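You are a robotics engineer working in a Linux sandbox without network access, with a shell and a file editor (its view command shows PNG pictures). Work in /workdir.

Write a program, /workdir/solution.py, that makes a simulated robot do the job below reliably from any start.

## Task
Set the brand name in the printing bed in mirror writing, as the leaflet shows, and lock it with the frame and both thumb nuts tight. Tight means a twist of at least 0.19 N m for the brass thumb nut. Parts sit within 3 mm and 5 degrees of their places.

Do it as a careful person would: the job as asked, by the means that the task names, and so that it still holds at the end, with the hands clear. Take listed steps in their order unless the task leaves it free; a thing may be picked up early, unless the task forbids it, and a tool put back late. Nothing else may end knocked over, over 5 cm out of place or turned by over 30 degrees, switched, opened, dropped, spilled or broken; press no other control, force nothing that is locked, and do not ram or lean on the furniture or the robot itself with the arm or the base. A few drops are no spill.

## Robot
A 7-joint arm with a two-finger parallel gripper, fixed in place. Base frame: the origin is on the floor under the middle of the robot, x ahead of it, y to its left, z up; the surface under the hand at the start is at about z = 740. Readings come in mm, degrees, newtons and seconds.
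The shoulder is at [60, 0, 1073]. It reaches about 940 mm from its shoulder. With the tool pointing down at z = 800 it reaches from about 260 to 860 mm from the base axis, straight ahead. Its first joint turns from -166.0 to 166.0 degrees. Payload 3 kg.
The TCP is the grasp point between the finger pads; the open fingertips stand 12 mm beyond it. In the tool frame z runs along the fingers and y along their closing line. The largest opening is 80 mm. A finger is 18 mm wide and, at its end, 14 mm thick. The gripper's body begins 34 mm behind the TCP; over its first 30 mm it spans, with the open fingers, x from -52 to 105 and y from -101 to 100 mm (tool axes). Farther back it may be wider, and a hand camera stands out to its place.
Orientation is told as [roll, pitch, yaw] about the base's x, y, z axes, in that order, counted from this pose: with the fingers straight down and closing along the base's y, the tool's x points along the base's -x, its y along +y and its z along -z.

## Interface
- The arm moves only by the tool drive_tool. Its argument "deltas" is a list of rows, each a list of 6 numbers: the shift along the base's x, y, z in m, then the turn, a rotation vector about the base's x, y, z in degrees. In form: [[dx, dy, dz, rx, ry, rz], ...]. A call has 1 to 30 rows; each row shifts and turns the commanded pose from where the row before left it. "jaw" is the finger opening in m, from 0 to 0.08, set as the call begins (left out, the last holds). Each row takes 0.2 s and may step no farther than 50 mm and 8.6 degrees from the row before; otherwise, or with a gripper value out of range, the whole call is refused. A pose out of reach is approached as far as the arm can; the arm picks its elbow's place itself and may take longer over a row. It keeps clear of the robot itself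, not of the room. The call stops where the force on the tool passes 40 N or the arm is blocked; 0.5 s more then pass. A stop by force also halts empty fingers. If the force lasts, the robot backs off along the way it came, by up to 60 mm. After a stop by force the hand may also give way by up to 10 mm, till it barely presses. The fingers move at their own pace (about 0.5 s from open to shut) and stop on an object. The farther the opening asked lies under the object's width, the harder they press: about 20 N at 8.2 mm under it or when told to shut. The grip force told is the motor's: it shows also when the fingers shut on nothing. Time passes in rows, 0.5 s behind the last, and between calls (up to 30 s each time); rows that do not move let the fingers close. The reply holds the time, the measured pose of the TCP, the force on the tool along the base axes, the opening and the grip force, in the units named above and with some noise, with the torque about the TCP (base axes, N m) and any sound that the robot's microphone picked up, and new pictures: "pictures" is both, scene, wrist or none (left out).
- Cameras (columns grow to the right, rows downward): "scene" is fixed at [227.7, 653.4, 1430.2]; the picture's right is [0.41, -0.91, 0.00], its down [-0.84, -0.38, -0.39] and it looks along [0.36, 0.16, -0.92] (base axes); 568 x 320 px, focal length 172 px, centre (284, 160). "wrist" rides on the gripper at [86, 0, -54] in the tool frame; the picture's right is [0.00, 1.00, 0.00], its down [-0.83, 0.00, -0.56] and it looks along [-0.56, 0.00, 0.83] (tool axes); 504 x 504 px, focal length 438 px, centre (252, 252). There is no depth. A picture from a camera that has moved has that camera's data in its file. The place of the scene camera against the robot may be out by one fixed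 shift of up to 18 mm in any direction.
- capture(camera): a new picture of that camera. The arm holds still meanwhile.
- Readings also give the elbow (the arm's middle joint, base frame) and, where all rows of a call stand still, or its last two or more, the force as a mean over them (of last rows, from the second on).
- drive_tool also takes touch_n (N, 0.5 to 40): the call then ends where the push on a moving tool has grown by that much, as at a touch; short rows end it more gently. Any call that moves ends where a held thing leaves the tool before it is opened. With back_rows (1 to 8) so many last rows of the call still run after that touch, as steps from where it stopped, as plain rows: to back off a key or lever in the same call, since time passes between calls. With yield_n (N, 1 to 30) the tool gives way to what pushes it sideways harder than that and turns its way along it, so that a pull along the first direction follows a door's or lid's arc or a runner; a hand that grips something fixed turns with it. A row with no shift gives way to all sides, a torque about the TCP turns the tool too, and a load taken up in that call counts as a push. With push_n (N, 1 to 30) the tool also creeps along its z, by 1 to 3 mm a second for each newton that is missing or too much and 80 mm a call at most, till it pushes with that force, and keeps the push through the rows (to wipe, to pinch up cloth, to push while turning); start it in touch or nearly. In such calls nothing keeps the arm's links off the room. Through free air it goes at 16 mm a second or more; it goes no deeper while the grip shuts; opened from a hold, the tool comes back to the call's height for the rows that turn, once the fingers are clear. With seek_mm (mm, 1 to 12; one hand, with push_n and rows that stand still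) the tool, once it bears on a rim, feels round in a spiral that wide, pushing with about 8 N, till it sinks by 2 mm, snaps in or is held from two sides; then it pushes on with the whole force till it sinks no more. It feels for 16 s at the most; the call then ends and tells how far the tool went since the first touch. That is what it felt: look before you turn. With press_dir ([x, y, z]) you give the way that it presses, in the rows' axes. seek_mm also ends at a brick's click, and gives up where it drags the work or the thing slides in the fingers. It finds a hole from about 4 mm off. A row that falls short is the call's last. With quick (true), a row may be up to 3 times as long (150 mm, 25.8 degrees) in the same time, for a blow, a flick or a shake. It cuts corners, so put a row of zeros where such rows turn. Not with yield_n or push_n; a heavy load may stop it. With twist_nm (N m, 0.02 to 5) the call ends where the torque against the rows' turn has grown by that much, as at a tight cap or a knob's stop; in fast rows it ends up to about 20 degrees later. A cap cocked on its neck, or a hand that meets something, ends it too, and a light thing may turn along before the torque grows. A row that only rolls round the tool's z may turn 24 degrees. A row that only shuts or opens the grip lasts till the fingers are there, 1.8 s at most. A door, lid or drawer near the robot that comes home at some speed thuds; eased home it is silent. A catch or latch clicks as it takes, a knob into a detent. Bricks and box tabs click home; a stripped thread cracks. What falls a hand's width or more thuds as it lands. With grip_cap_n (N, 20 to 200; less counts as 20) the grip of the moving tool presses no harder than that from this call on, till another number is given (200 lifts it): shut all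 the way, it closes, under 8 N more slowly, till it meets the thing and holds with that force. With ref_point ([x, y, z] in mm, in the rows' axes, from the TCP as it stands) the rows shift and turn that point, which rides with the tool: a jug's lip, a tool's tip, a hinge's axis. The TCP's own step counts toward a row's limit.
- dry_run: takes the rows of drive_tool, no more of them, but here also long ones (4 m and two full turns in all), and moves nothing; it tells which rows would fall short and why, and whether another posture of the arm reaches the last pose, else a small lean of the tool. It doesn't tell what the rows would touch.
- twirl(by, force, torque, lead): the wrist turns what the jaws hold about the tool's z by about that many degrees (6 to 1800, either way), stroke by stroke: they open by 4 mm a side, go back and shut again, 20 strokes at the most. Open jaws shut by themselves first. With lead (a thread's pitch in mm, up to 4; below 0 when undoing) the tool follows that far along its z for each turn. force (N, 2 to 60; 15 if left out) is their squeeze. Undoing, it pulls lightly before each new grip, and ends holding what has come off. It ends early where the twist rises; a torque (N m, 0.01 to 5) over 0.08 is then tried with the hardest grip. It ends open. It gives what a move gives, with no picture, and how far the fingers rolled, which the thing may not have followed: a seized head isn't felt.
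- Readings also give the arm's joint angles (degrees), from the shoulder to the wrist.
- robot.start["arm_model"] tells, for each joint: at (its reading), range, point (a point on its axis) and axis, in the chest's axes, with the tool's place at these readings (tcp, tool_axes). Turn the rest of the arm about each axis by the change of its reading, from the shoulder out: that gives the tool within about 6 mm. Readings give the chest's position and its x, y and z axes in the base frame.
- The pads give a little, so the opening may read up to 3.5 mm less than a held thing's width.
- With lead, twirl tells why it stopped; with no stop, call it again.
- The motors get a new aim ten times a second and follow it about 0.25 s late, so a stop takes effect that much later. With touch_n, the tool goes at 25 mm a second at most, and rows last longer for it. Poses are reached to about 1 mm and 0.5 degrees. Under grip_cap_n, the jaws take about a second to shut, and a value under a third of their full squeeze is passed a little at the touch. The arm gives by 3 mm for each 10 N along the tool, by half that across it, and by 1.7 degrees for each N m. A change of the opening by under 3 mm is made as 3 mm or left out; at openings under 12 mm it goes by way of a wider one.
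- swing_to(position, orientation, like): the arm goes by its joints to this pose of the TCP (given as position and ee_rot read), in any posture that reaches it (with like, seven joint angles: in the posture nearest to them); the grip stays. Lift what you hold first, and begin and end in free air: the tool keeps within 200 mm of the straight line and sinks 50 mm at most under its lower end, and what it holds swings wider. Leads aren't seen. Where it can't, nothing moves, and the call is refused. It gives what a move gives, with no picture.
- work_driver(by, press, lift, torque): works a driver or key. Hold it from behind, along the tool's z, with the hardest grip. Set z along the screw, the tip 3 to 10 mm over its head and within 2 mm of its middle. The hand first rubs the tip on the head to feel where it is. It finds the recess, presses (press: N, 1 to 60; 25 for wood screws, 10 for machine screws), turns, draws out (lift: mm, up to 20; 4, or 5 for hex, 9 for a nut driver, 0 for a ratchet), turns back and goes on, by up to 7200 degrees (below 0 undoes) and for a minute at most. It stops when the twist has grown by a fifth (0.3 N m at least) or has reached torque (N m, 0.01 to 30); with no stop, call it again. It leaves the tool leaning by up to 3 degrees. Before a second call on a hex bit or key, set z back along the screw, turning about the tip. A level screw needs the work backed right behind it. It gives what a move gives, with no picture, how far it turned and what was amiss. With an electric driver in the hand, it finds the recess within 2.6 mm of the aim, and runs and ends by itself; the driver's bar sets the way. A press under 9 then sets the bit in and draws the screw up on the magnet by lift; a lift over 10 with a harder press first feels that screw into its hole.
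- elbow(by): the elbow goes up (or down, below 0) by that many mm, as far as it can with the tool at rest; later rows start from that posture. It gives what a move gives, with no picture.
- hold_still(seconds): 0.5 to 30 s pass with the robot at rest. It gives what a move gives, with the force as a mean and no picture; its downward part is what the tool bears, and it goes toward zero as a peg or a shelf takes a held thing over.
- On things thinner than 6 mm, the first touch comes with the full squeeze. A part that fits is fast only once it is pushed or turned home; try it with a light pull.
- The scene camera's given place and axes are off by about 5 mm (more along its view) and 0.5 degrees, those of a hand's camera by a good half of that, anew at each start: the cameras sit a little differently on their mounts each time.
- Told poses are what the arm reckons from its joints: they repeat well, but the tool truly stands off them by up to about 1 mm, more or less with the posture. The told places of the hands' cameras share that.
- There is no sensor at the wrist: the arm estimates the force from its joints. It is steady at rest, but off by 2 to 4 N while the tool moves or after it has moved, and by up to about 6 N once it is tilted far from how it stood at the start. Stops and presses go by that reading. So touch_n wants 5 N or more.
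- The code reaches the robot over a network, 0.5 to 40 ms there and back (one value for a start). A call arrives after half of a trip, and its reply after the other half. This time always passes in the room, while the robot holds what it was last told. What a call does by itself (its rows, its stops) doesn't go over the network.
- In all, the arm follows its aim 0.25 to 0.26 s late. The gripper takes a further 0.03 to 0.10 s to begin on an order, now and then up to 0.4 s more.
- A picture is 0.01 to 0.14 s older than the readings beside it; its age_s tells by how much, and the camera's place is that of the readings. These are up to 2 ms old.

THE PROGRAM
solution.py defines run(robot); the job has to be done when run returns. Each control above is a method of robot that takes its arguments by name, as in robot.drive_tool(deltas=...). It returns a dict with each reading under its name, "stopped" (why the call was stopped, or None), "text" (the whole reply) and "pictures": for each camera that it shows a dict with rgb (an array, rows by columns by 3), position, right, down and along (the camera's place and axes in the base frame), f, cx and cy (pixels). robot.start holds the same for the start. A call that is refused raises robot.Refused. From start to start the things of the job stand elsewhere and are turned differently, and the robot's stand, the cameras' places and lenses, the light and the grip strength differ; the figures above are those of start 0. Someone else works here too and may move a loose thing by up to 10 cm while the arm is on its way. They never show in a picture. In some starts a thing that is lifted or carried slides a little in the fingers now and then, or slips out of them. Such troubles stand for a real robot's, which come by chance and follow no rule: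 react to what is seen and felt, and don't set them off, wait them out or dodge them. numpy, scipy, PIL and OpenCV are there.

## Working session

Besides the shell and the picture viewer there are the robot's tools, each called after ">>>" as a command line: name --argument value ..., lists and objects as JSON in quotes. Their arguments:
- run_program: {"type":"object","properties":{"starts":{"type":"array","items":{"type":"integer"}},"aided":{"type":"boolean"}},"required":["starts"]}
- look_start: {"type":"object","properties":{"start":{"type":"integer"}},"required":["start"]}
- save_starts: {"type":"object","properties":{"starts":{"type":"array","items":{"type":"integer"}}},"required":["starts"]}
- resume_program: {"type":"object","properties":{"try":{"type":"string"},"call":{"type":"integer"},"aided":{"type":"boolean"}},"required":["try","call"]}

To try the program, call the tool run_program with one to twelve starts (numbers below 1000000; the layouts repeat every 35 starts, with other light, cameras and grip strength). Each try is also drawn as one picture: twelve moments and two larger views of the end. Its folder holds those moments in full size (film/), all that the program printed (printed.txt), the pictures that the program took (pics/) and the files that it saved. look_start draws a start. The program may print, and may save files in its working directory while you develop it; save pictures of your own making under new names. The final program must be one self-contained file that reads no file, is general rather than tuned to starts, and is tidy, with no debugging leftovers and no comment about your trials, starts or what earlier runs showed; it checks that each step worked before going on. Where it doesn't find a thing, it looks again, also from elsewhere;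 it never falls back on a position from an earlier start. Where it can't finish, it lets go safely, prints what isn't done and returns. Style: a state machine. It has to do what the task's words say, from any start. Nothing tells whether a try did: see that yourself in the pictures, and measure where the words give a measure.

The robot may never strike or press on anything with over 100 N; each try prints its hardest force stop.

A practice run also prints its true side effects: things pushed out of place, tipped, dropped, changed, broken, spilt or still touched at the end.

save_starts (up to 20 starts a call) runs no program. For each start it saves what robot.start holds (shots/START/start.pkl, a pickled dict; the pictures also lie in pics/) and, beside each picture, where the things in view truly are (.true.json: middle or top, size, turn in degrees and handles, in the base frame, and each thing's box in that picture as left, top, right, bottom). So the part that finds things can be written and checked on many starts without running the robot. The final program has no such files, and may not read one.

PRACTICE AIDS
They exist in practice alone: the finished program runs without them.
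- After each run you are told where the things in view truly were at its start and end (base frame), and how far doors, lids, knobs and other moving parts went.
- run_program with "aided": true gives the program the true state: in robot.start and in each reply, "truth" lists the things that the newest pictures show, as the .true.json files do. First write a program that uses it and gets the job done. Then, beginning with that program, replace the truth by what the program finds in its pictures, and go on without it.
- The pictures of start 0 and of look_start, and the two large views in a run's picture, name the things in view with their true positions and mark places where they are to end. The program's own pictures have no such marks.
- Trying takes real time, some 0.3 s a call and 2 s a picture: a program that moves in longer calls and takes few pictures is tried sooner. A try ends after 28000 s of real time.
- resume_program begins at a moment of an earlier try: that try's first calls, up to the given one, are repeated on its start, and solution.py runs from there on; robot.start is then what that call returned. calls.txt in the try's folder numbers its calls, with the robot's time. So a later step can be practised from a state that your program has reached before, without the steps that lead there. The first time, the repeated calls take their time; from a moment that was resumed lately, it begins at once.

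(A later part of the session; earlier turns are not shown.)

>>> run_program --starts '[175,176,177,178,179,180,181,182,183,184,185,186]'

```text
start 175: the program ran to its end; ended at 921 s after 534 calls; force stops 0; side effects: none; picture: runs/039_start175/film.png
truly, at the start (base frame, mm): letter m block middle [156.0, 732.0, 756.0], turned 19.0 degrees; letter a block middle [228.0, 483.0, 756.0], turned -6.0 degrees; letter r block middle [571.0, 411.0, 756.0], turned 25.0 degrees; letter l block middle [441.0, 312.0, 756.0], turned -161.0 degrees; letter i block middle [361.0, 310.0, 756.0], turned 163.0 degrees; letter c block middle [104.0, 632.0, 756.0], turned -132.0 degrees; letter o block middle [323.0, 387.0, 756.0], turned 13.0 degrees; letter t block middle [107.0, 784.0, 756.0], turned -106.0 degrees; locking frame middle [255.0, 777.0, 742.0], turned -47.0 degrees; brass thumb nut middle [227.0, 660.0, 747.0], turned 20.0 degrees; brass thumb nut middle [561.0, 346.0, 747.0], turned -141.0 degrees; printing bed middle [359.0, 501.0, 759.0], turned -45.0 degrees
truly, at the end (base frame, mm): letter m block middle [412.0, 446.0, 768.0], turned -45.0 degrees; letter a block middle [392.0, 466.0, 768.0], turned -45.0 degrees; letter r block middle [375.0, 484.0, 768.0], turned -45.0 degrees; letter l block middle [360.0, 499.0, 768.0], turned -45.0 degrees; letter i block middle [348.0, 510.0, 768.0], turned -45.0 degrees; letter c block middle [336.0, 523.0, 768.0], turned -45.0 degrees; letter o block middle [320.0, 540.0, 768.0], turned 135.0 degrees; letter t block middle [303.0, 556.0, 768.0], turned -46.0 degrees; locking frame middle [359.0, 500.0, 764.0], turned -45.0 degrees; brass thumb nut middle [268.0, 592.0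, 774.0], turned 29.0 degrees; brass thumb nut middle [451.0, 407.0, 774.0], turned -112.0 degrees; printing bed middle [359.0, 500.0, 759.0], turned -45.0 degrees; frame rest middle [440.0, 582.0, 747.0], turned -45.0 degrees; leaflet middle [644.0, 685.0, 873.0], turned -39.0 degrees

start 176: the program ran to its end; ended at 951 s after 535 calls; force stops 0; side effects: none; picture: runs/039_start176/film.png
truly, at the start (base frame, mm): letter m block middle [161.0, 644.0, 756.0], turned -80.0 degrees; letter a block middle [256.0, 496.0, 756.0], turned -93.0 degrees; letter r block middle [418.0, 405.0, 756.0], turned -107.0 degrees; letter l block middle [459.0, 317.0, 756.0], turned -95.0 degrees; letter i block middle [336.0, 480.0, 756.0], turned -4.0 degrees; letter c block middle [193.0, 537.0, 756.0], turned -26.0 degrees; letter o block middle [301.0, 424.0, 756.0], turned -67.0 degrees; letter t block middle [155.0, 828.0, 756.0], turned 111.0 degrees; locking frame middle [441.0, 622.0, 756.0], turned -45.0 degrees; brass thumb nut middle [243.0, 577.0, 747.0], turned -14.0 degrees; brass thumb nut middle [662.0, 581.0, 747.0], turned -102.0 degrees; pour cone middle [-16.0, 819.0, 758.0], turned -135.0 degrees; printing bed middle [359.0, 571.0, 759.0], turned -45.0 degrees
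truly, at the end (base frame, mm): letter m block middle [413.0, 517.0, 768.0], turned -46.0 degrees; letter a block middle [393.0, 538.0, 768.0], turned -46.0 degrees; letter r block middle [376.0, 555.0, 768.0], turned -46.0 degrees; letter l block middle [361.0, 570.0, 768.0], turned -46.0 degrees; letter i block middle [349.0, 582.0, 768.0], turned 134.0 degrees; letter c block middle [337.0, 594.0, 768.0], turned -46.0 degrees; letter o block middle [321.0, 611.0, 768.0], turned -46.0 degrees; letter t block middle [304.0, 628.0, 768.0], turned -46.0 degrees; locking frame middle [359.0, 572.0, 764.0], turned 134.0 degrees; brass thumb nut middle [268.0, 664.0, 774.0], turned 29.0 degrees; brass thumb nut middle [450.0, 478.0, 774.0], turned -83.0 degrees; printing bed middle [359.0, 571.0, 759.0], turned -46.0 degrees; frame rest middle [440.0, 622.0, 747.0], turned -45.0 degrees; leaflet middle [501.0, 841.0, 873.0], turned -37.0 degrees

start 177: the program ran to its end; ended at 914 s after 541 calls; force stops 0; side effects: none; picture: runs/039_start177/film.png
truly, at the start (base frame, mm): letter m block middle [173.0, 717.0, 756.0], turned 141.0 degrees; letter a block middle [114.0, 571.0, 756.0], turned -37.0 degrees; letter r block middle [429.0, 277.0, 756.0], turned 43.0 degrees; letter l block middle [396.0, 348.0, 756.0], turned 167.0 degrees; letter i block middle [589.0, 411.0, 756.0], turned -175.0 degrees; letter c block middle [291.0, 369.0, 756.0], turned 98.0 degrees; letter o block middle [237.0, 491.0, 756.0], turned 82.0 degrees; letter t block middle [305.0, 768.0, 756.0], turned -74.0 degrees; locking frame middle [451.0, 616.0, 756.0], turned -34.0 degrees; brass thumb nut middle [611.0, 495.0, 747.0], turned -90.0 degrees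; printing bed middle [359.0, 501.0, 759.0], turned -45.0 degrees; frame rest middle [451.0, 616.0, 747.0], turned -34.0 degrees
truly, at the end (base frame, mm): letter m block middle [412.0, 446.0, 768.0], turned -45.0 degrees; letter a block middle [393.0, 467.0, 768.0], turned -45.0 degrees; letter r block middle [375.0, 484.0, 768.0], turned -45.0 degrees; letter l block middle [360.0, 500.0, 768.0], turned -45.0 degrees; letter i block middle [349.0, 511.0, 768.0], turned -45.0 degrees; letter c block middle [336.0, 523.0, 768.0], turned -45.0 degrees; letter o block middle [319.0, 540.0, 768.0], turned 134.0 degrees; letter t block middle [303.0, 556.0, 768.0], turned -46.0 degrees; locking frame middle [359.0, 500.0, 764.0], turned 135.0 degrees; brass thumb nut middle [267.0, 593.0, 774.0], turned 56.0 degrees; brass thumb nut middle [450.0, 408.0, 774.0], turned -68.0 degrees; printing bed middle [359.0, 500.0, 759.0], turned -45.0 degrees; frame rest middle [451.0, 617.0, 747.0], turned -34.0 degrees; leaflet middle [665.0, 681.0, 873.0], turned -38.0 degrees

start 178: the program ran to its end; ended at 1119 s after 594 calls; force stops 0; side effects: none; picture: runs/039_start178/film.png
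truly, at the start (base frame, mm): letter m block middle [178.0, 513.0, 756.0], turned -146.0 degrees; letter a block middle [100.0, 748.0, 756.0], turned 116.0 degrees; letter r block middle [465.0, 333.0, 756.0], turned -63.0 degrees; letter l block middle [312.0, 321.0, 756.0], turned 19.0 degrees; letter i block middle [482.0, 491.0, 756.0], turned -101.0 degrees; letter c block middle [295.0, 440.0, 756.0], turned 156.0 degrees; letter o block middle [360.0, 373.0, 756.0], turned -164.0 degrees; letter t block middle [-14.0, 764.0, 756.0], turned 165.0 degrees; locking frame middle [339.0, 701.0, 754.0], turned 137.0 degrees; brass thumb nut middle [215.0, 839.0, 747.0], turned -30.0 degrees; brass thumb nut middle [451.0, 454.0, 747.0], turned 143.0 degrees; printing bed middle [288.0, 571.0, 759.0], turned -45.0 degrees; frame rest middle [370.0, 653.0, 747.0], turned -45.0 degrees
truly, at the end (base frame, mm): letter m block middle [342.0, 517.0, 768.0], turned -45.0 degrees; letter a block middle [322.0, 537.0, 768.0], turned -45.0 degrees; letter r block middle [304.0, 554.0, 768.0], turned -45.0 degrees; letter l block middle [289.0, 569.0, 768.0], turned -45.0 degrees; letter i block middle [277.0, 581.0, 768.0], turned -45.0 degrees; letter c block middle [265.0, 594.0, 768.0], turned -45.0 degrees; letter o block middle [249.0, 611.0, 768.0], turned -46.0 degrees; letter t block middle [232.0, 627.0, 768.0], turned -45.0 degrees; locking frame middle [288.0, 571.0, 764.0], turned 135.0 degrees; brass thumb nut middle [196.0, 663.0, 774.0], turned 132.0 degrees; brass thumb nut middle [380.0, 479.0, 774.0], turned -171.0 degrees; printing bed middle [288.0, 571.0, 759.0], turned -45.0 degrees; frame rest middle [370.0, 653.0, 747.0], turned -45.0 degrees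; leaflet middle [514.0, 786.0, 873.0], turned -45.0 degrees

start 179: the program ran to its end; ended at 1146 s after 668 calls; force stops 0; side effects: none; picture: runs/039_start179/film.png
truly, at the start (base frame, mm): letter m block middle [151.0, 689.0, 756.0], turned 28.0 degrees; letter a block middle [220.0, 400.0, 756.0], turned 125.0 degrees; letter r block middle [379.0, 301.0, 756.0], turned 98.0 degrees; letter l block middle [575.0, 305.0, 756.0], turned 134.0 degrees; letter i block middle [422.0, 259.0, 756.0], turned -101.0 degrees; letter c block middle [303.0, 791.0, 756.0], turned -142.0 degrees; letter o block middle [525.0, 251.0, 756.0], turned 47.0 degrees; letter t block middle [32.0, 633.0, 756.0], turned -77.0 degrees; locking frame middle [447.0, 592.0, 756.0], turned 134.0 degrees; brass thumb nut middle [254.0, 481.0, 747.0], turned -136.0 degrees; brass thumb nut middle [322.0, 438.0, 747.0], turned -159.0 degrees; printing bed middle [359.0, 501.0, 759.0], turned -45.0 degrees; frame rest middle [410.0, 577.0, 747.0], turned -46.0 degrees
truly, at the end (base frame, mm): letter m block middle [412.0, 446.0, 768.0], turned -46.0 degrees; letter a block middle [392.0, 466.0, 768.0], turned -46.0 degrees; letter r block middle [375.0, 483.0, 768.0], turned -46.0 degrees; letter l block middle [360.0, 498.0, 768.0], turned -46.0 degrees; letter i block middle [348.0, 510.0, 768.0], turned -46.0 degrees; letter c block middle [336.0, 523.0, 768.0], turned -46.0 degrees; letter o block middle [320.0, 539.0, 768.0], turned 134.0 degrees; letter t block middle [303.0, 556.0, 768.0], turned -46.0 degrees; locking frame middle [359.0, 500.0, 764.0], turned -46.0 degrees; brass thumb nut middle [267.0, 593.0, 774.0], turned -90.0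 degrees; brass thumb nut middle [449.0, 407.0, 774.0], turned -137.0 degrees; printing bed middle [358.0, 500.0, 759.0], turned -46.0 degrees; frame rest middle [413.0, 572.0, 747.0], turned -46.0 degrees; leaflet middle [577.0, 758.0, 873.0], turned -51.0 degrees

start 180: the program ran to its end; ended at 926 s after 539 calls; force stops 0; side effects: none; picture: runs/039_start180/film.png
truly, at the start (base frame, mm): letter m block middle [204.0, 693.0, 756.0], turned -136.0 degrees; letter a block middle [163.0, 732.0, 756.0], turned -51.0 degrees; letter r block middle [358.0, 457.0, 756.0], turned 169.0 degrees; letter l block middle [399.0, 369.0, 756.0], turned -98.0 degrees; letter i block middle [675.0, 416.0, 756.0], turned 157.0 degrees; letter c block middle [300.0, 509.0, 756.0], turned -88.0 degrees; letter o block middle [531.0, 338.0, 756.0], turned 143.0 degrees; letter t block middle [213.0, 815.0, 756.0], turned 41.0 degrees; locking frame middle [497.0, 610.0, 756.0], turned -30.0 degrees; brass thumb nut middle [102.0, 740.0, 747.0], turned -32.0 degrees; brass thumb nut middle [596.0, 451.0, 747.0], turned 121.0 degrees; printing bed middle [394.0, 536.0, 759.0], turned -45.0 degrees; frame rest middle [497.0, 610.0, 747.0], turned -30.0 degrees
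truly, at the end (base frame, mm): letter m block middle [448.0, 482.0, 768.0], turned -45.0 degrees; letter a block middle [428.0, 502.0, 768.0], turned -45.0 degrees; letter r block middle [411.0, 519.0, 768.0], turned -45.0 degrees; letter l block middle [396.0, 535.0, 768.0], turned -45.0 degrees; letter i block middle [384.0, 546.0, 768.0], turned -45.0 degrees; letter c block middle [372.0, 559.0, 768.0], turned -45.0 degrees; letter o block middle [355.0, 575.0, 768.0], turned -45.0 degrees; letter t block middle [339.0, 592.0, 768.0], turned -46.0 degrees; locking frame middle [395.0, 536.0, 764.0], turned 135.0 degrees; brass thumb nut middle [303.0, 628.0, 774.0], turned -81.0 degrees; brass thumb nut middle [486.0, 444.0, 774.0], turned 147.0 degrees; printing bed middle [394.0, 536.0, 759.0], turned -45.0 degrees; frame rest middle [497.0, 610.0, 747.0], turned -30.0 degrees; leaflet middle [633.0, 765.0, 873.0], turned -48.0 degrees

start 181: the program ran to its end; ended at 1005 s after 574 calls; force stops 1, the hardest at 40 N; side effects: none; picture: runs/039_start181/film.png
truly, at the start (base frame, mm): letter m block middle [579.0, 491.0, 756.0], turned 15.0 degrees; letter a block middle [603.0, 600.0, 756.0], turned -161.0 degrees; letter r block middle [495.0, 251.0, 756.0], turned -171.0 degrees; letter l block middle [728.0, 23.0, 756.0], turned 18.0 degrees; letter i block middle [623.0, 36.0, 756.0], turned -151.0 degrees; letter c block middle [508.0, 459.0, 756.0], turned 133.0 degrees; letter o block middle [533.0, 365.0, 756.0], turned -160.0 degrees; letter t block middle [495.0, 97.0, 756.0], turned -3.0 degrees; locking frame middle [717.0, 400.0, 751.0], turned -97.0 degrees; brass thumb nut middle [687.0, 83.0,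 747.0], turned 34.0 degrees; printing bed middle [608.0, 250.0, 759.0], turned -90.0 degrees
truly, at the end (base frame, mm): letter m block middle [607.0, 174.0, 768.0], turned -90.0 degrees; letter a block middle [607.0, 202.0, 768.0], turned -90.0 degrees; letter r block middle [608.0, 227.0, 768.0], turned -90.0 degrees; letter l block middle [607.0, 248.0, 768.0], turned -90.0 degrees; letter i block middle [607.0, 265.0, 768.0], turned -90.0 degrees; letter c block middle [608.0, 282.0, 768.0], turned -91.0 degrees; letter o block middle [608.0, 306.0, 768.0], turned -91.0 degrees; letter t block middle [608.0, 329.0, 768.0], turned -92.0 degrees; locking frame middle [607.0, 250.0, 764.0], turned -91.0 degrees; brass thumb nut middle [608.0, 380.0, 774.0], turned -121.0 degrees; brass thumb nut middle [606.0, 120.0, 774.0], turned 57.0 degrees; printing bed middle [607.0, 250.0, 759.0], turned -90.0 degrees; frame rest middle [719.0, 292.0, 747.0], turned -99.0 degrees; leaflet middle [956.0, 278.0, 873.0], turned -84.0 degrees

start 182: the program ran to its end; ended at 981 s after 574 calls; force stops 1, the hardest at 40 N; side effects: none; picture: runs/039_start182/film.png
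truly, at the start (base frame, mm): letter m block middle [512.0, 293.0, 756.0], turned 80.0 degrees; letter a block middle [468.0, 360.0, 756.0], turned -47.0 degrees; letter r block middle [381.0, 12.0, 756.0], turned -138.0 degrees; letter l block middle [434.0, -106.0, 756.0], turned 18.0 degrees; letter i block middle [340.0, -93.0, 756.0], turned 147.0 degrees; letter c block middle [431.0, 437.0, 756.0], turned -138.0 degrees; letter o block middle [528.0, -96.0, 756.0], turned -27.0 degrees; letter t block middle [640.0, 218.0, 756.0], turned -170.0 degrees; locking frame middle [613.0, -71.0, 756.0], turned -93.0 degrees; brass thumb nut middle [596.0, 470.0, 747.0], turned 172.0 degrees; brass thumb nut middle [427.0, 164.0, 747.0], turned 39.0 degrees
truly, at the end (base frame, mm): letter m block middle [507.0, 24.0, 768.0], turned -90.0 degrees; letter a block middle [507.0, 52.0, 768.0], turned -90.0 degrees; letter r block middle [506.0, 77.0, 768.0], turned -90.0 degrees; letter l block middle [507.0, 98.0, 768.0], turned -90.0 degrees; letter i block middle [507.0, 115.0, 768.0], turned -90.0 degrees; letter c block middle [507.0, 132.0, 768.0], turned -90.0 degrees; letter o block middle [507.0, 156.0, 768.0], turned 90.0 degrees; letter t block middle [507.0, 178.0, 768.0], turned -90.0 degrees; locking frame middle [506.0, 99.0, 764.0], turned -90.0 degrees; brass thumb nut middle [507.0, 230.0, 774.0], turned 116.0 degrees; brass thumb nut middle [506.0, -30.0, 774.0], turned 63.0 degrees; printing bed middle [507.0, 100.0, 759.0], turned -90.0 degrees; frame rest middle [610.0, 53.0, 747.0], turned -92.0 degrees; leaflet middle [836.0, 50.0, 873.0], turned -97.0 degrees

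start 183: the program ran to its end; ended at 1013 s after 551 calls; force stops 0; side effects: none; picture: runs/039_start183/film.png
truly, at the start (base frame, mm): letter m block middle [298.0, 488.0, 756.0], turned -151.0 degrees; letter a block middle [210.0, 502.0, 756.0], turned 138.0 degrees; letter r block middle [366.0, 430.0, 756.0], turned 67.0 degrees; letter l block middle [595.0, 411.0, 756.0], turned -108.0 degrees; letter i block middle [353.0, 350.0, 756.0], turned -140.0 degrees; letter c block middle [348.0, 828.0, 756.0], turned 21.0 degrees; letter o block middle [509.0, 340.0, 756.0], turned -38.0 degrees; letter t block middle [217.0, 730.0, 756.0], turned 119.0 degrees; locking frame middle [486.0, 583.0, 756.0], turned -42.0 degrees; brass thumb nut middle [147.0, 667.0, 747.0], turned -168.0 degrees; brass thumb nut middle [648.0, 450.0, 747.0], turned -47.0 degrees; printing bed middle [395.0, 536.0, 759.0], turned -45.0 degrees; frame rest middle [486.0, 583.0, 747.0], turned -42.0 degrees
truly, at the end (base frame, mm): letter m block middle [449.0, 482.0, 768.0], turned -45.0 degrees; letter a block middle [429.0, 501.0, 768.0], turned -45.0 degrees; letter r block middle [412.0, 519.0, 768.0], turned -45.0 degrees; letter l block middle [397.0, 534.0, 768.0], turned -45.0 degrees; letter i block middle [385.0, 546.0, 768.0], turned -45.0 degrees; letter c block middle [373.0, 558.0, 768.0], turned -45.0 degrees; letter o block middle [356.0, 575.0, 768.0], turned 135.0 degrees; letter t block middle [340.0, 591.0, 768.0], turned -46.0 degrees; locking frame middle [395.0, 536.0, 764.0], turned 135.0 degrees; brass thumb nut middle [303.0, 627.0, 774.0], turned 44.0 degrees; brass thumb nut middle [487.0, 443.0, 774.0], turned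 -15.0 degrees; printing bed middle [395.0, 535.0, 759.0], turned -45.0 degrees; frame rest middle [485.0, 582.0, 747.0], turned -42.0 degrees; leaflet middle [641.0, 734.0, 873.0], turned -45.0 degrees
truly, parts that move: light switch rocker turns from -7 (shut) to 7 (open) degrees: 7 at the start, 7 to 7 on the way, 7 at the end

start 184: the program ran to its end; ended at 1018 s after 555 calls; force stops 0; side effects: none; picture: runs/039_start184/film.png
truly, at the start (base frame, mm): letter m block middle [32.0, 801.0, 756.0], turned -59.0 degrees; letter a block middle [95.0, 506.0, 756.0], turned -59.0 degrees; letter r block middle [567.0, 613.0, 756.0], turned 72.0 degrees; letter l block middle [402.0, 412.0, 756.0], turned -178.0 degrees; letter i block middle [301.0, 438.0, 756.0], turned 102.0 degrees; letter c block middle [-9.0, 656.0, 756.0], turned 107.0 degrees; letter o block middle [496.0, 452.0, 756.0], turned 104.0 degrees; letter t block middle [112.0, 698.0, 756.0], turned 84.0 degrees; locking frame middle [433.0, 693.0, 751.0], turned -175.0 degrees; brass thumb nut middle [99.0, 574.0, 747.0], turned 146.0 degrees; brass thumb nut middle [531.0, 526.0, 747.0], turned 57.0 degrees; printing bed middle [300.0, 558.0, 759.0], turned 0.0 degrees
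truly, at the end (base frame, mm): letter m block middle [376.0, 557.0, 768.0], turned 0.0 degrees; letter a block middle [348.0, 557.0, 768.0], turned 0.0 degrees; letter r block middle [324.0, 557.0, 768.0], turned 0.0 degrees; letter l block middle [302.0, 558.0, 768.0], turned 0.0 degrees; letter i block middle [286.0, 558.0, 768.0], turned 180.0 degrees; letter c block middle [268.0, 558.0, 768.0], turned 0.0 degrees; letter o block middle [245.0, 558.0, 768.0], turned 179.0 degrees; letter t block middle [222.0, 558.0, 768.0], turned -1.0 degrees; locking frame middle [300.0, 558.0, 764.0], turned 180.0 degrees; brass thumb nut middle [170.0, 558.0, 774.0], turned 116.0 degrees; brass thumb nut middle [430.0, 557.0, 774.0], turned 86.0 degrees; printing bed middle [300.0, 557.0, 759.0], turned 0.0 degrees; frame rest middle [300.0, 672.0, 747.0], turned 0.0 degrees; leaflet middle [385.0, 886.0, 873.0], turned 12.0 degrees
truly, parts that move: light switch rocker turns from -7 (shut) to 7 (open) degrees: 7 at the start, 7 to 7 on the way, 7 at the end

start 185: the program ran to its end; ended at 982 s after 554 calls; force stops 1, the hardest at 40 N; side effects: none; picture: runs/039_start185/film.png
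truly, at the start (base frame, mm): letter m block middle [140.0, 552.0, 756.0], turned -180.0 degrees; letter a block middle [225.0, 586.0, 756.0], turned -1.0 degrees; letter r block middle [584.0, 265.0, 756.0], turned -124.0 degrees; letter l block middle [604.0, 379.0, 756.0], turned -38.0 degrees; letter i block middle [680.0, 384.0, 756.0], turned -2.0 degrees; letter c block middle [140.0, 794.0, 756.0], turned 47.0 degrees; letter o block middle [388.0, 272.0, 756.0], turned 74.0 degrees; letter t block middle [291.0, 709.0, 756.0], turned 103.0 degrees; locking frame middle [470.0, 533.0, 756.0], turned -45.0 degrees; brass thumb nut middle [252.0, 431.0, 747.0], turned 104.0 degrees; brass thumb nut middle [555.0, 340.0, 747.0], turned -172.0 degrees; printing bed middle [395.0, 465.0, 759.0], turned -45.0 degrees; frame rest middle [470.0, 533.0, 747.0], turned -45.0 degrees
truly, at the end (base frame, mm): letter m block middle [448.0, 412.0, 768.0], turned -45.0 degrees; letter a block middle [428.0, 431.0, 768.0], turned -45.0 degrees; letter r block middle [411.0, 449.0, 768.0], turned -45.0 degrees; letter l block middle [396.0, 464.0, 768.0], turned -45.0 degrees; letter i block middle [384.0, 476.0, 768.0], turned 135.0 degrees; letter c block middle [372.0, 488.0, 768.0], turned -45.0 degrees; letter o block middle [355.0, 505.0, 768.0], turned 135.0 degrees; letter t block middle [339.0, 521.0, 768.0], turned -45.0 degrees; locking frame middle [394.0, 465.0, 764.0], turned 135.0 degrees; brass thumb nut middle [303.0, 557.0, 774.0], turned -67.0 degrees; brass thumb nut middle [486.0, 373.0, 774.0], turned -122.0 degrees; printing bed middle [394.0, 465.0, 759.0], turned -45.0 degrees; frame rest middle [470.0, 533.0, 747.0], turned -45.0 degrees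; leaflet middle [597.0, 676.0, 873.0], turned -47.0 degrees

start 186: the program ran to its end; ended at 1034 s after 557 calls; force stops 0; side effects: none; picture: runs/039_start186/film.png
truly, at the start (base frame, mm): letter m block middle [270.0, 395.0, 756.0], turned 151.0 degrees; letter a block middle [185.0, 545.0, 756.0], turned -120.0 degrees; letter r block middle [377.0, 276.0, 756.0], turned -115.0 degrees; letter l block middle [604.0, 373.0, 756.0], turned 142.0 degrees; letter i block middle [662.0, 475.0, 756.0], turned -136.0 degrees; letter c block middle [168.0, 478.0, 756.0], turned 68.0 degrees; letter o block middle [494.0, 193.0, 756.0], turned 144.0 degrees; letter t block middle [98.0, 565.0, 756.0], turned 85.0 degrees; locking frame middle [456.0, 553.0, 756.0], turned -39.0 degrees; brass thumb nut middle [351.0, 372.0, 747.0], turned 99.0 degrees; brass thumb nut middle [685.0, 329.0, 747.0], turned -122.0 degrees; printing bed middle [395.0, 465.0, 759.0], turned -45.0 degrees
truly, at the end (base frame, mm): letter m block middle [448.0, 411.0, 768.0], turned -45.0 degrees; letter a block middle [428.0, 431.0, 768.0], turned -45.0 degrees; letter r block middle [411.0, 449.0, 768.0], turned -45.0 degrees; letter l block middle [396.0, 464.0, 768.0], turned -45.0 degrees; letter i block middle [384.0, 476.0, 768.0], turned -45.0 degrees; letter c block middle [372.0, 488.0, 768.0], turned -46.0 degrees; letter o block middle [355.0, 505.0, 768.0], turned -46.0 degrees; letter t block middle [339.0, 521.0, 768.0], turned -46.0 degrees; locking frame middle [395.0, 465.0, 764.0], turned 135.0 degrees; brass thumb nut middle [303.0, 557.0, 774.0], turned 148.0 degrees; brass thumb nut middle [487.0, 373.0, 774.0], turned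 -73.0 degrees; printing bed middle [395.0, 465.0, 759.0], turned -45.0 degrees; frame rest middle [457.0, 554.0, 747.0], turned -40.0 degrees; leaflet middle [644.0, 722.0, 873.0], turned -48.0 degrees
truly, parts that move: light switch rocker turns from -7 (shut) to 7 (open) degrees: 7 at the start, 7 to 7 on the way, 7 at the end
```

```bash
cd /workdir; wc -c runs/039*/printed.txt; ls runs/039_start179; head -5 runs/039_start179/calls.txt | cut -c1-250; grep -c -i 'left the tool' runs/039*/calls.txt runs/032*/calls.txt
```

```text
0 runs/039_start175/printed.txt
0 runs/039_start176/printed.txt
0 runs/039_start177/printed.txt
0 runs/039_start178/printed.txt
0 runs/039_start179/printed.txt
0 runs/039_start180/printed.txt
0 runs/039_start181/printed.txt
0 runs/039_start182/printed.txt
0 runs/039_start183/printed.txt
0 runs/039_start184/printed.txt
0 runs/039_start185/printed.txt
0 runs/039_start186/printed.txt
0 total
calls.txt
film
film.png
pics
printed.txt
solution.py
1 0.9 s drive_tool
2 3.6 s drive_tool
3 6.2 s drive_tool
4 8.6 s drive_tool
5 12.7 s drive_tool
runs/039_start175/calls.txt:0
runs/039_start176/calls.txt:0
runs/039_start177/calls.txt:0
runs/039_start178/calls.txt:0
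runs/039_start179/calls.txt:0
runs/039_start180/calls.txt:0
runs/039_start181/calls.txt:0
runs/039_start182/calls.txt:0
runs/039_start183/calls.txt:0
runs/039_start184/calls.txt:0
runs/039_start185/calls.txt:0
runs/039_start186/calls.txt:0
runs/032_start105/calls.txt:0
runs/032_start108/calls.txt:0
runs/032_start111/calls.txt:0
runs/032_start114/calls.txt:0
runs/032_start117/calls.txt:0
runs/032_start120/calls.txt:0
runs/032_start123/calls.txt:0
runs/032_start126/calls.txt:0
runs/032_start129/calls.txt:0
runs/032_start132/calls.txt:0
runs/032_start135/calls.txt:0
runs/032_start138/calls.txt:0
```

View /workdir/runs/039_start179/film.png

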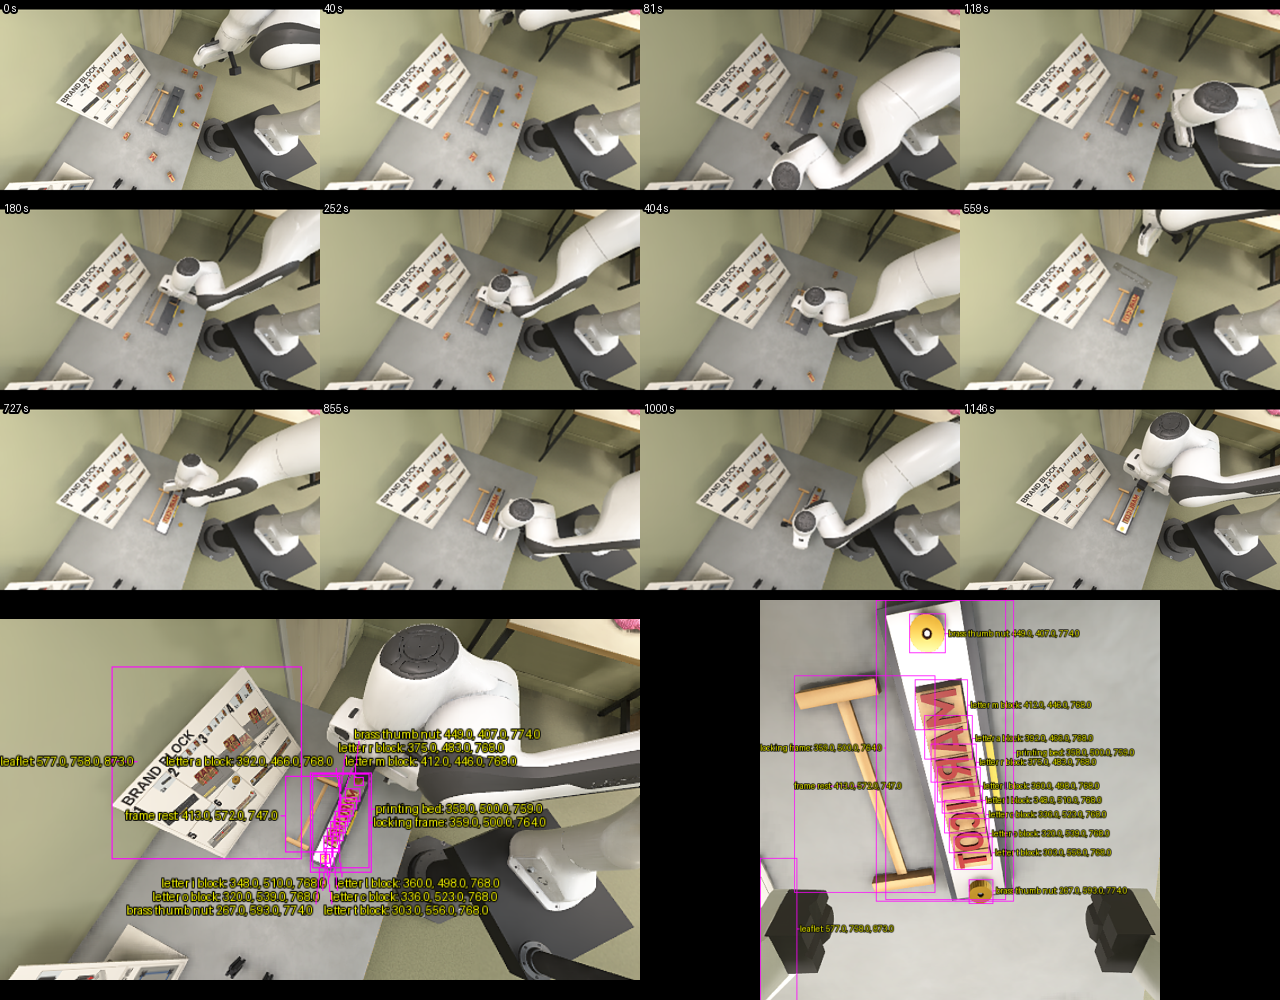

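```bash
cd /workdir && cmp solution.py final_v10.py && wc -l solution.py && python -m pyflakes solution.py 2>&1 | head; grep -nE "open\(|np\.load|pickle|truth|imwrite|\.save\(|start ?[0-9]|trial" solution.py | head -20; sed -n 1,80p solution.py
```

```text
1996 solution.py
python3.13: No module named pyflakes
794:                trial = self.moved(place, nudge(step * (self.random.random(6) < 0.5)))
795:                likeness = self.likeness(trial)
797:                    best, place = likeness, trial
1121:    def in_the_open(self, name, place, view):
1568:                  if scene.in_the_open(letter, found.pose, view)]
1573:                if scene.in_the_open(NUTS[0], found.pose, view)]
"""Sets the brand name in the printing bed in mirror writing and locks it with frame and nuts.

Lengths are in mm, angles in degrees, and a pose is a 4 x 4 matrix in the base frame.

The hand frame lies in the TCP. Its z points from the fingers up to the wrist, its y along the
closing line and its x away from the wrist camera. The frame of a part lies in the middle of its
underside. The bed's y points away from its yellow strip, and a letter's y to the letter's head.
"""
import contextlib
import enum
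import itertools
from collections import Counter, namedtuple

import cv2
import numpy as np
from numpy.linalg import inv, norm
from scipy.spatial.transform import Rotation


# ---------------------------------------------------------------------------------------------
# Geometry
# ---------------------------------------------------------------------------------------------

UP = np.array([0.0, 0.0, 1.0])


def pose(x=0.0, y=0.0, z=0.0, yaw=0.0, pitch=0.0, roll=0.0):
    matrix = np.eye(4)
    matrix[:3, :3] = Rotation.from_euler("xyz", [roll, pitch, yaw], degrees=True).as_matrix()
    matrix[:3, 3] = x, y, z
    return matrix


def nudge(step):
    """The pose of a small shift (three numbers) and turn (three more)."""
    matrix = np.eye(4)
    matrix[:3, :3] = Rotation.from_rotvec(step[3:6], degrees=True).as_matrix()
    matrix[:3, 3] = step[:3]
    return matrix


def apply(matrix, points):
    return np.asarray(points, float) @ matrix[:3, :3].T + matrix[:3, 3]


def raised(matrix, by):
    return pose(z=by) @ matrix


def unit(vectors):
    return vectors / (norm(vectors, axis=-1, keepdims=True) + 1e-12)


def wrap(angle):
    return (angle + 180.0) % 360.0 - 180.0


def yaw_of(matrix):
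    return np.degrees(np.arctan2(matrix[1, 0], matrix[0, 0]))


def tilt_of(matrix):
    return np.degrees(np.arccos(np.clip(matrix[2, 2], -1.0, 1.0)))


def turn_between(first, second):
    return Rotation.from_matrix(second[:3, :3] @ first[:3, :3].T).as_rotvec(degrees=True)


def step_between(first, second):
    """The nudge that takes the first pose to the second, in the first one's axes."""
    change = inv(first) @ second
    return np.r_[change[:3, 3], turn_between(np.eye(4), change)]


def apart(first, second):
    """The level distance between two poses."""
    return norm(first[:2, 3] - second[:2, 3])
```

```bash
cd /workdir; ls; ls runs | tail -15
```

```text
__pycache__
base.py
blocks11.pkl
build.sh
cal11.pkl
crop.py
data.py
dbg
e1.py
e2.py
e3.py
e4.py
e5.py
e6.py
e7.py
e8.py
e9.py
ed.py
final_v10.py
final_v8.py
fix_state.py
lg.py
main.py
meas.py
meas2.py
meas3.py
meas4.py
meas5.py
ov.py
pics
plot.py
pv.py
resume.py
runs
sh.py
sheet.py
shots
solution.py
src
src_v1
src_v10
src_v2
src_v3
src_v4
src_v5
src_v6
src_v7
src_v8
src_v9
start0
sy.py
t_b2.py
t_bare.py
t_bed.py
t_bedm.py
t_bend.py
t_br.py
t_dbg.py
t_det.py
t_fb.py
t_fb2.py
t_fb3.py
t_first.py
t_flip.py
t_fp.py
t_fr.py
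t_grasp.py
t_held.py
t_ins.py
t_insm.py
t_kinds.py
t_map.py
t_moved.py
t_nut.py
t_nutcand.py
t_plan.py
t_plan2.py
t_post.py
t_right.py
t_sil.py
t_sil2.py
t_sil3.py
t_st.py
t_tilt.py
t_why.py
tab.py
tab2.py
v
038_start166
038_start169
038_start172
039_start175
039_start176
039_start177
039_start178
039_start179
039_start180
039_start181
039_start182
039_start183
039_start184
039_start185
039_start186
```

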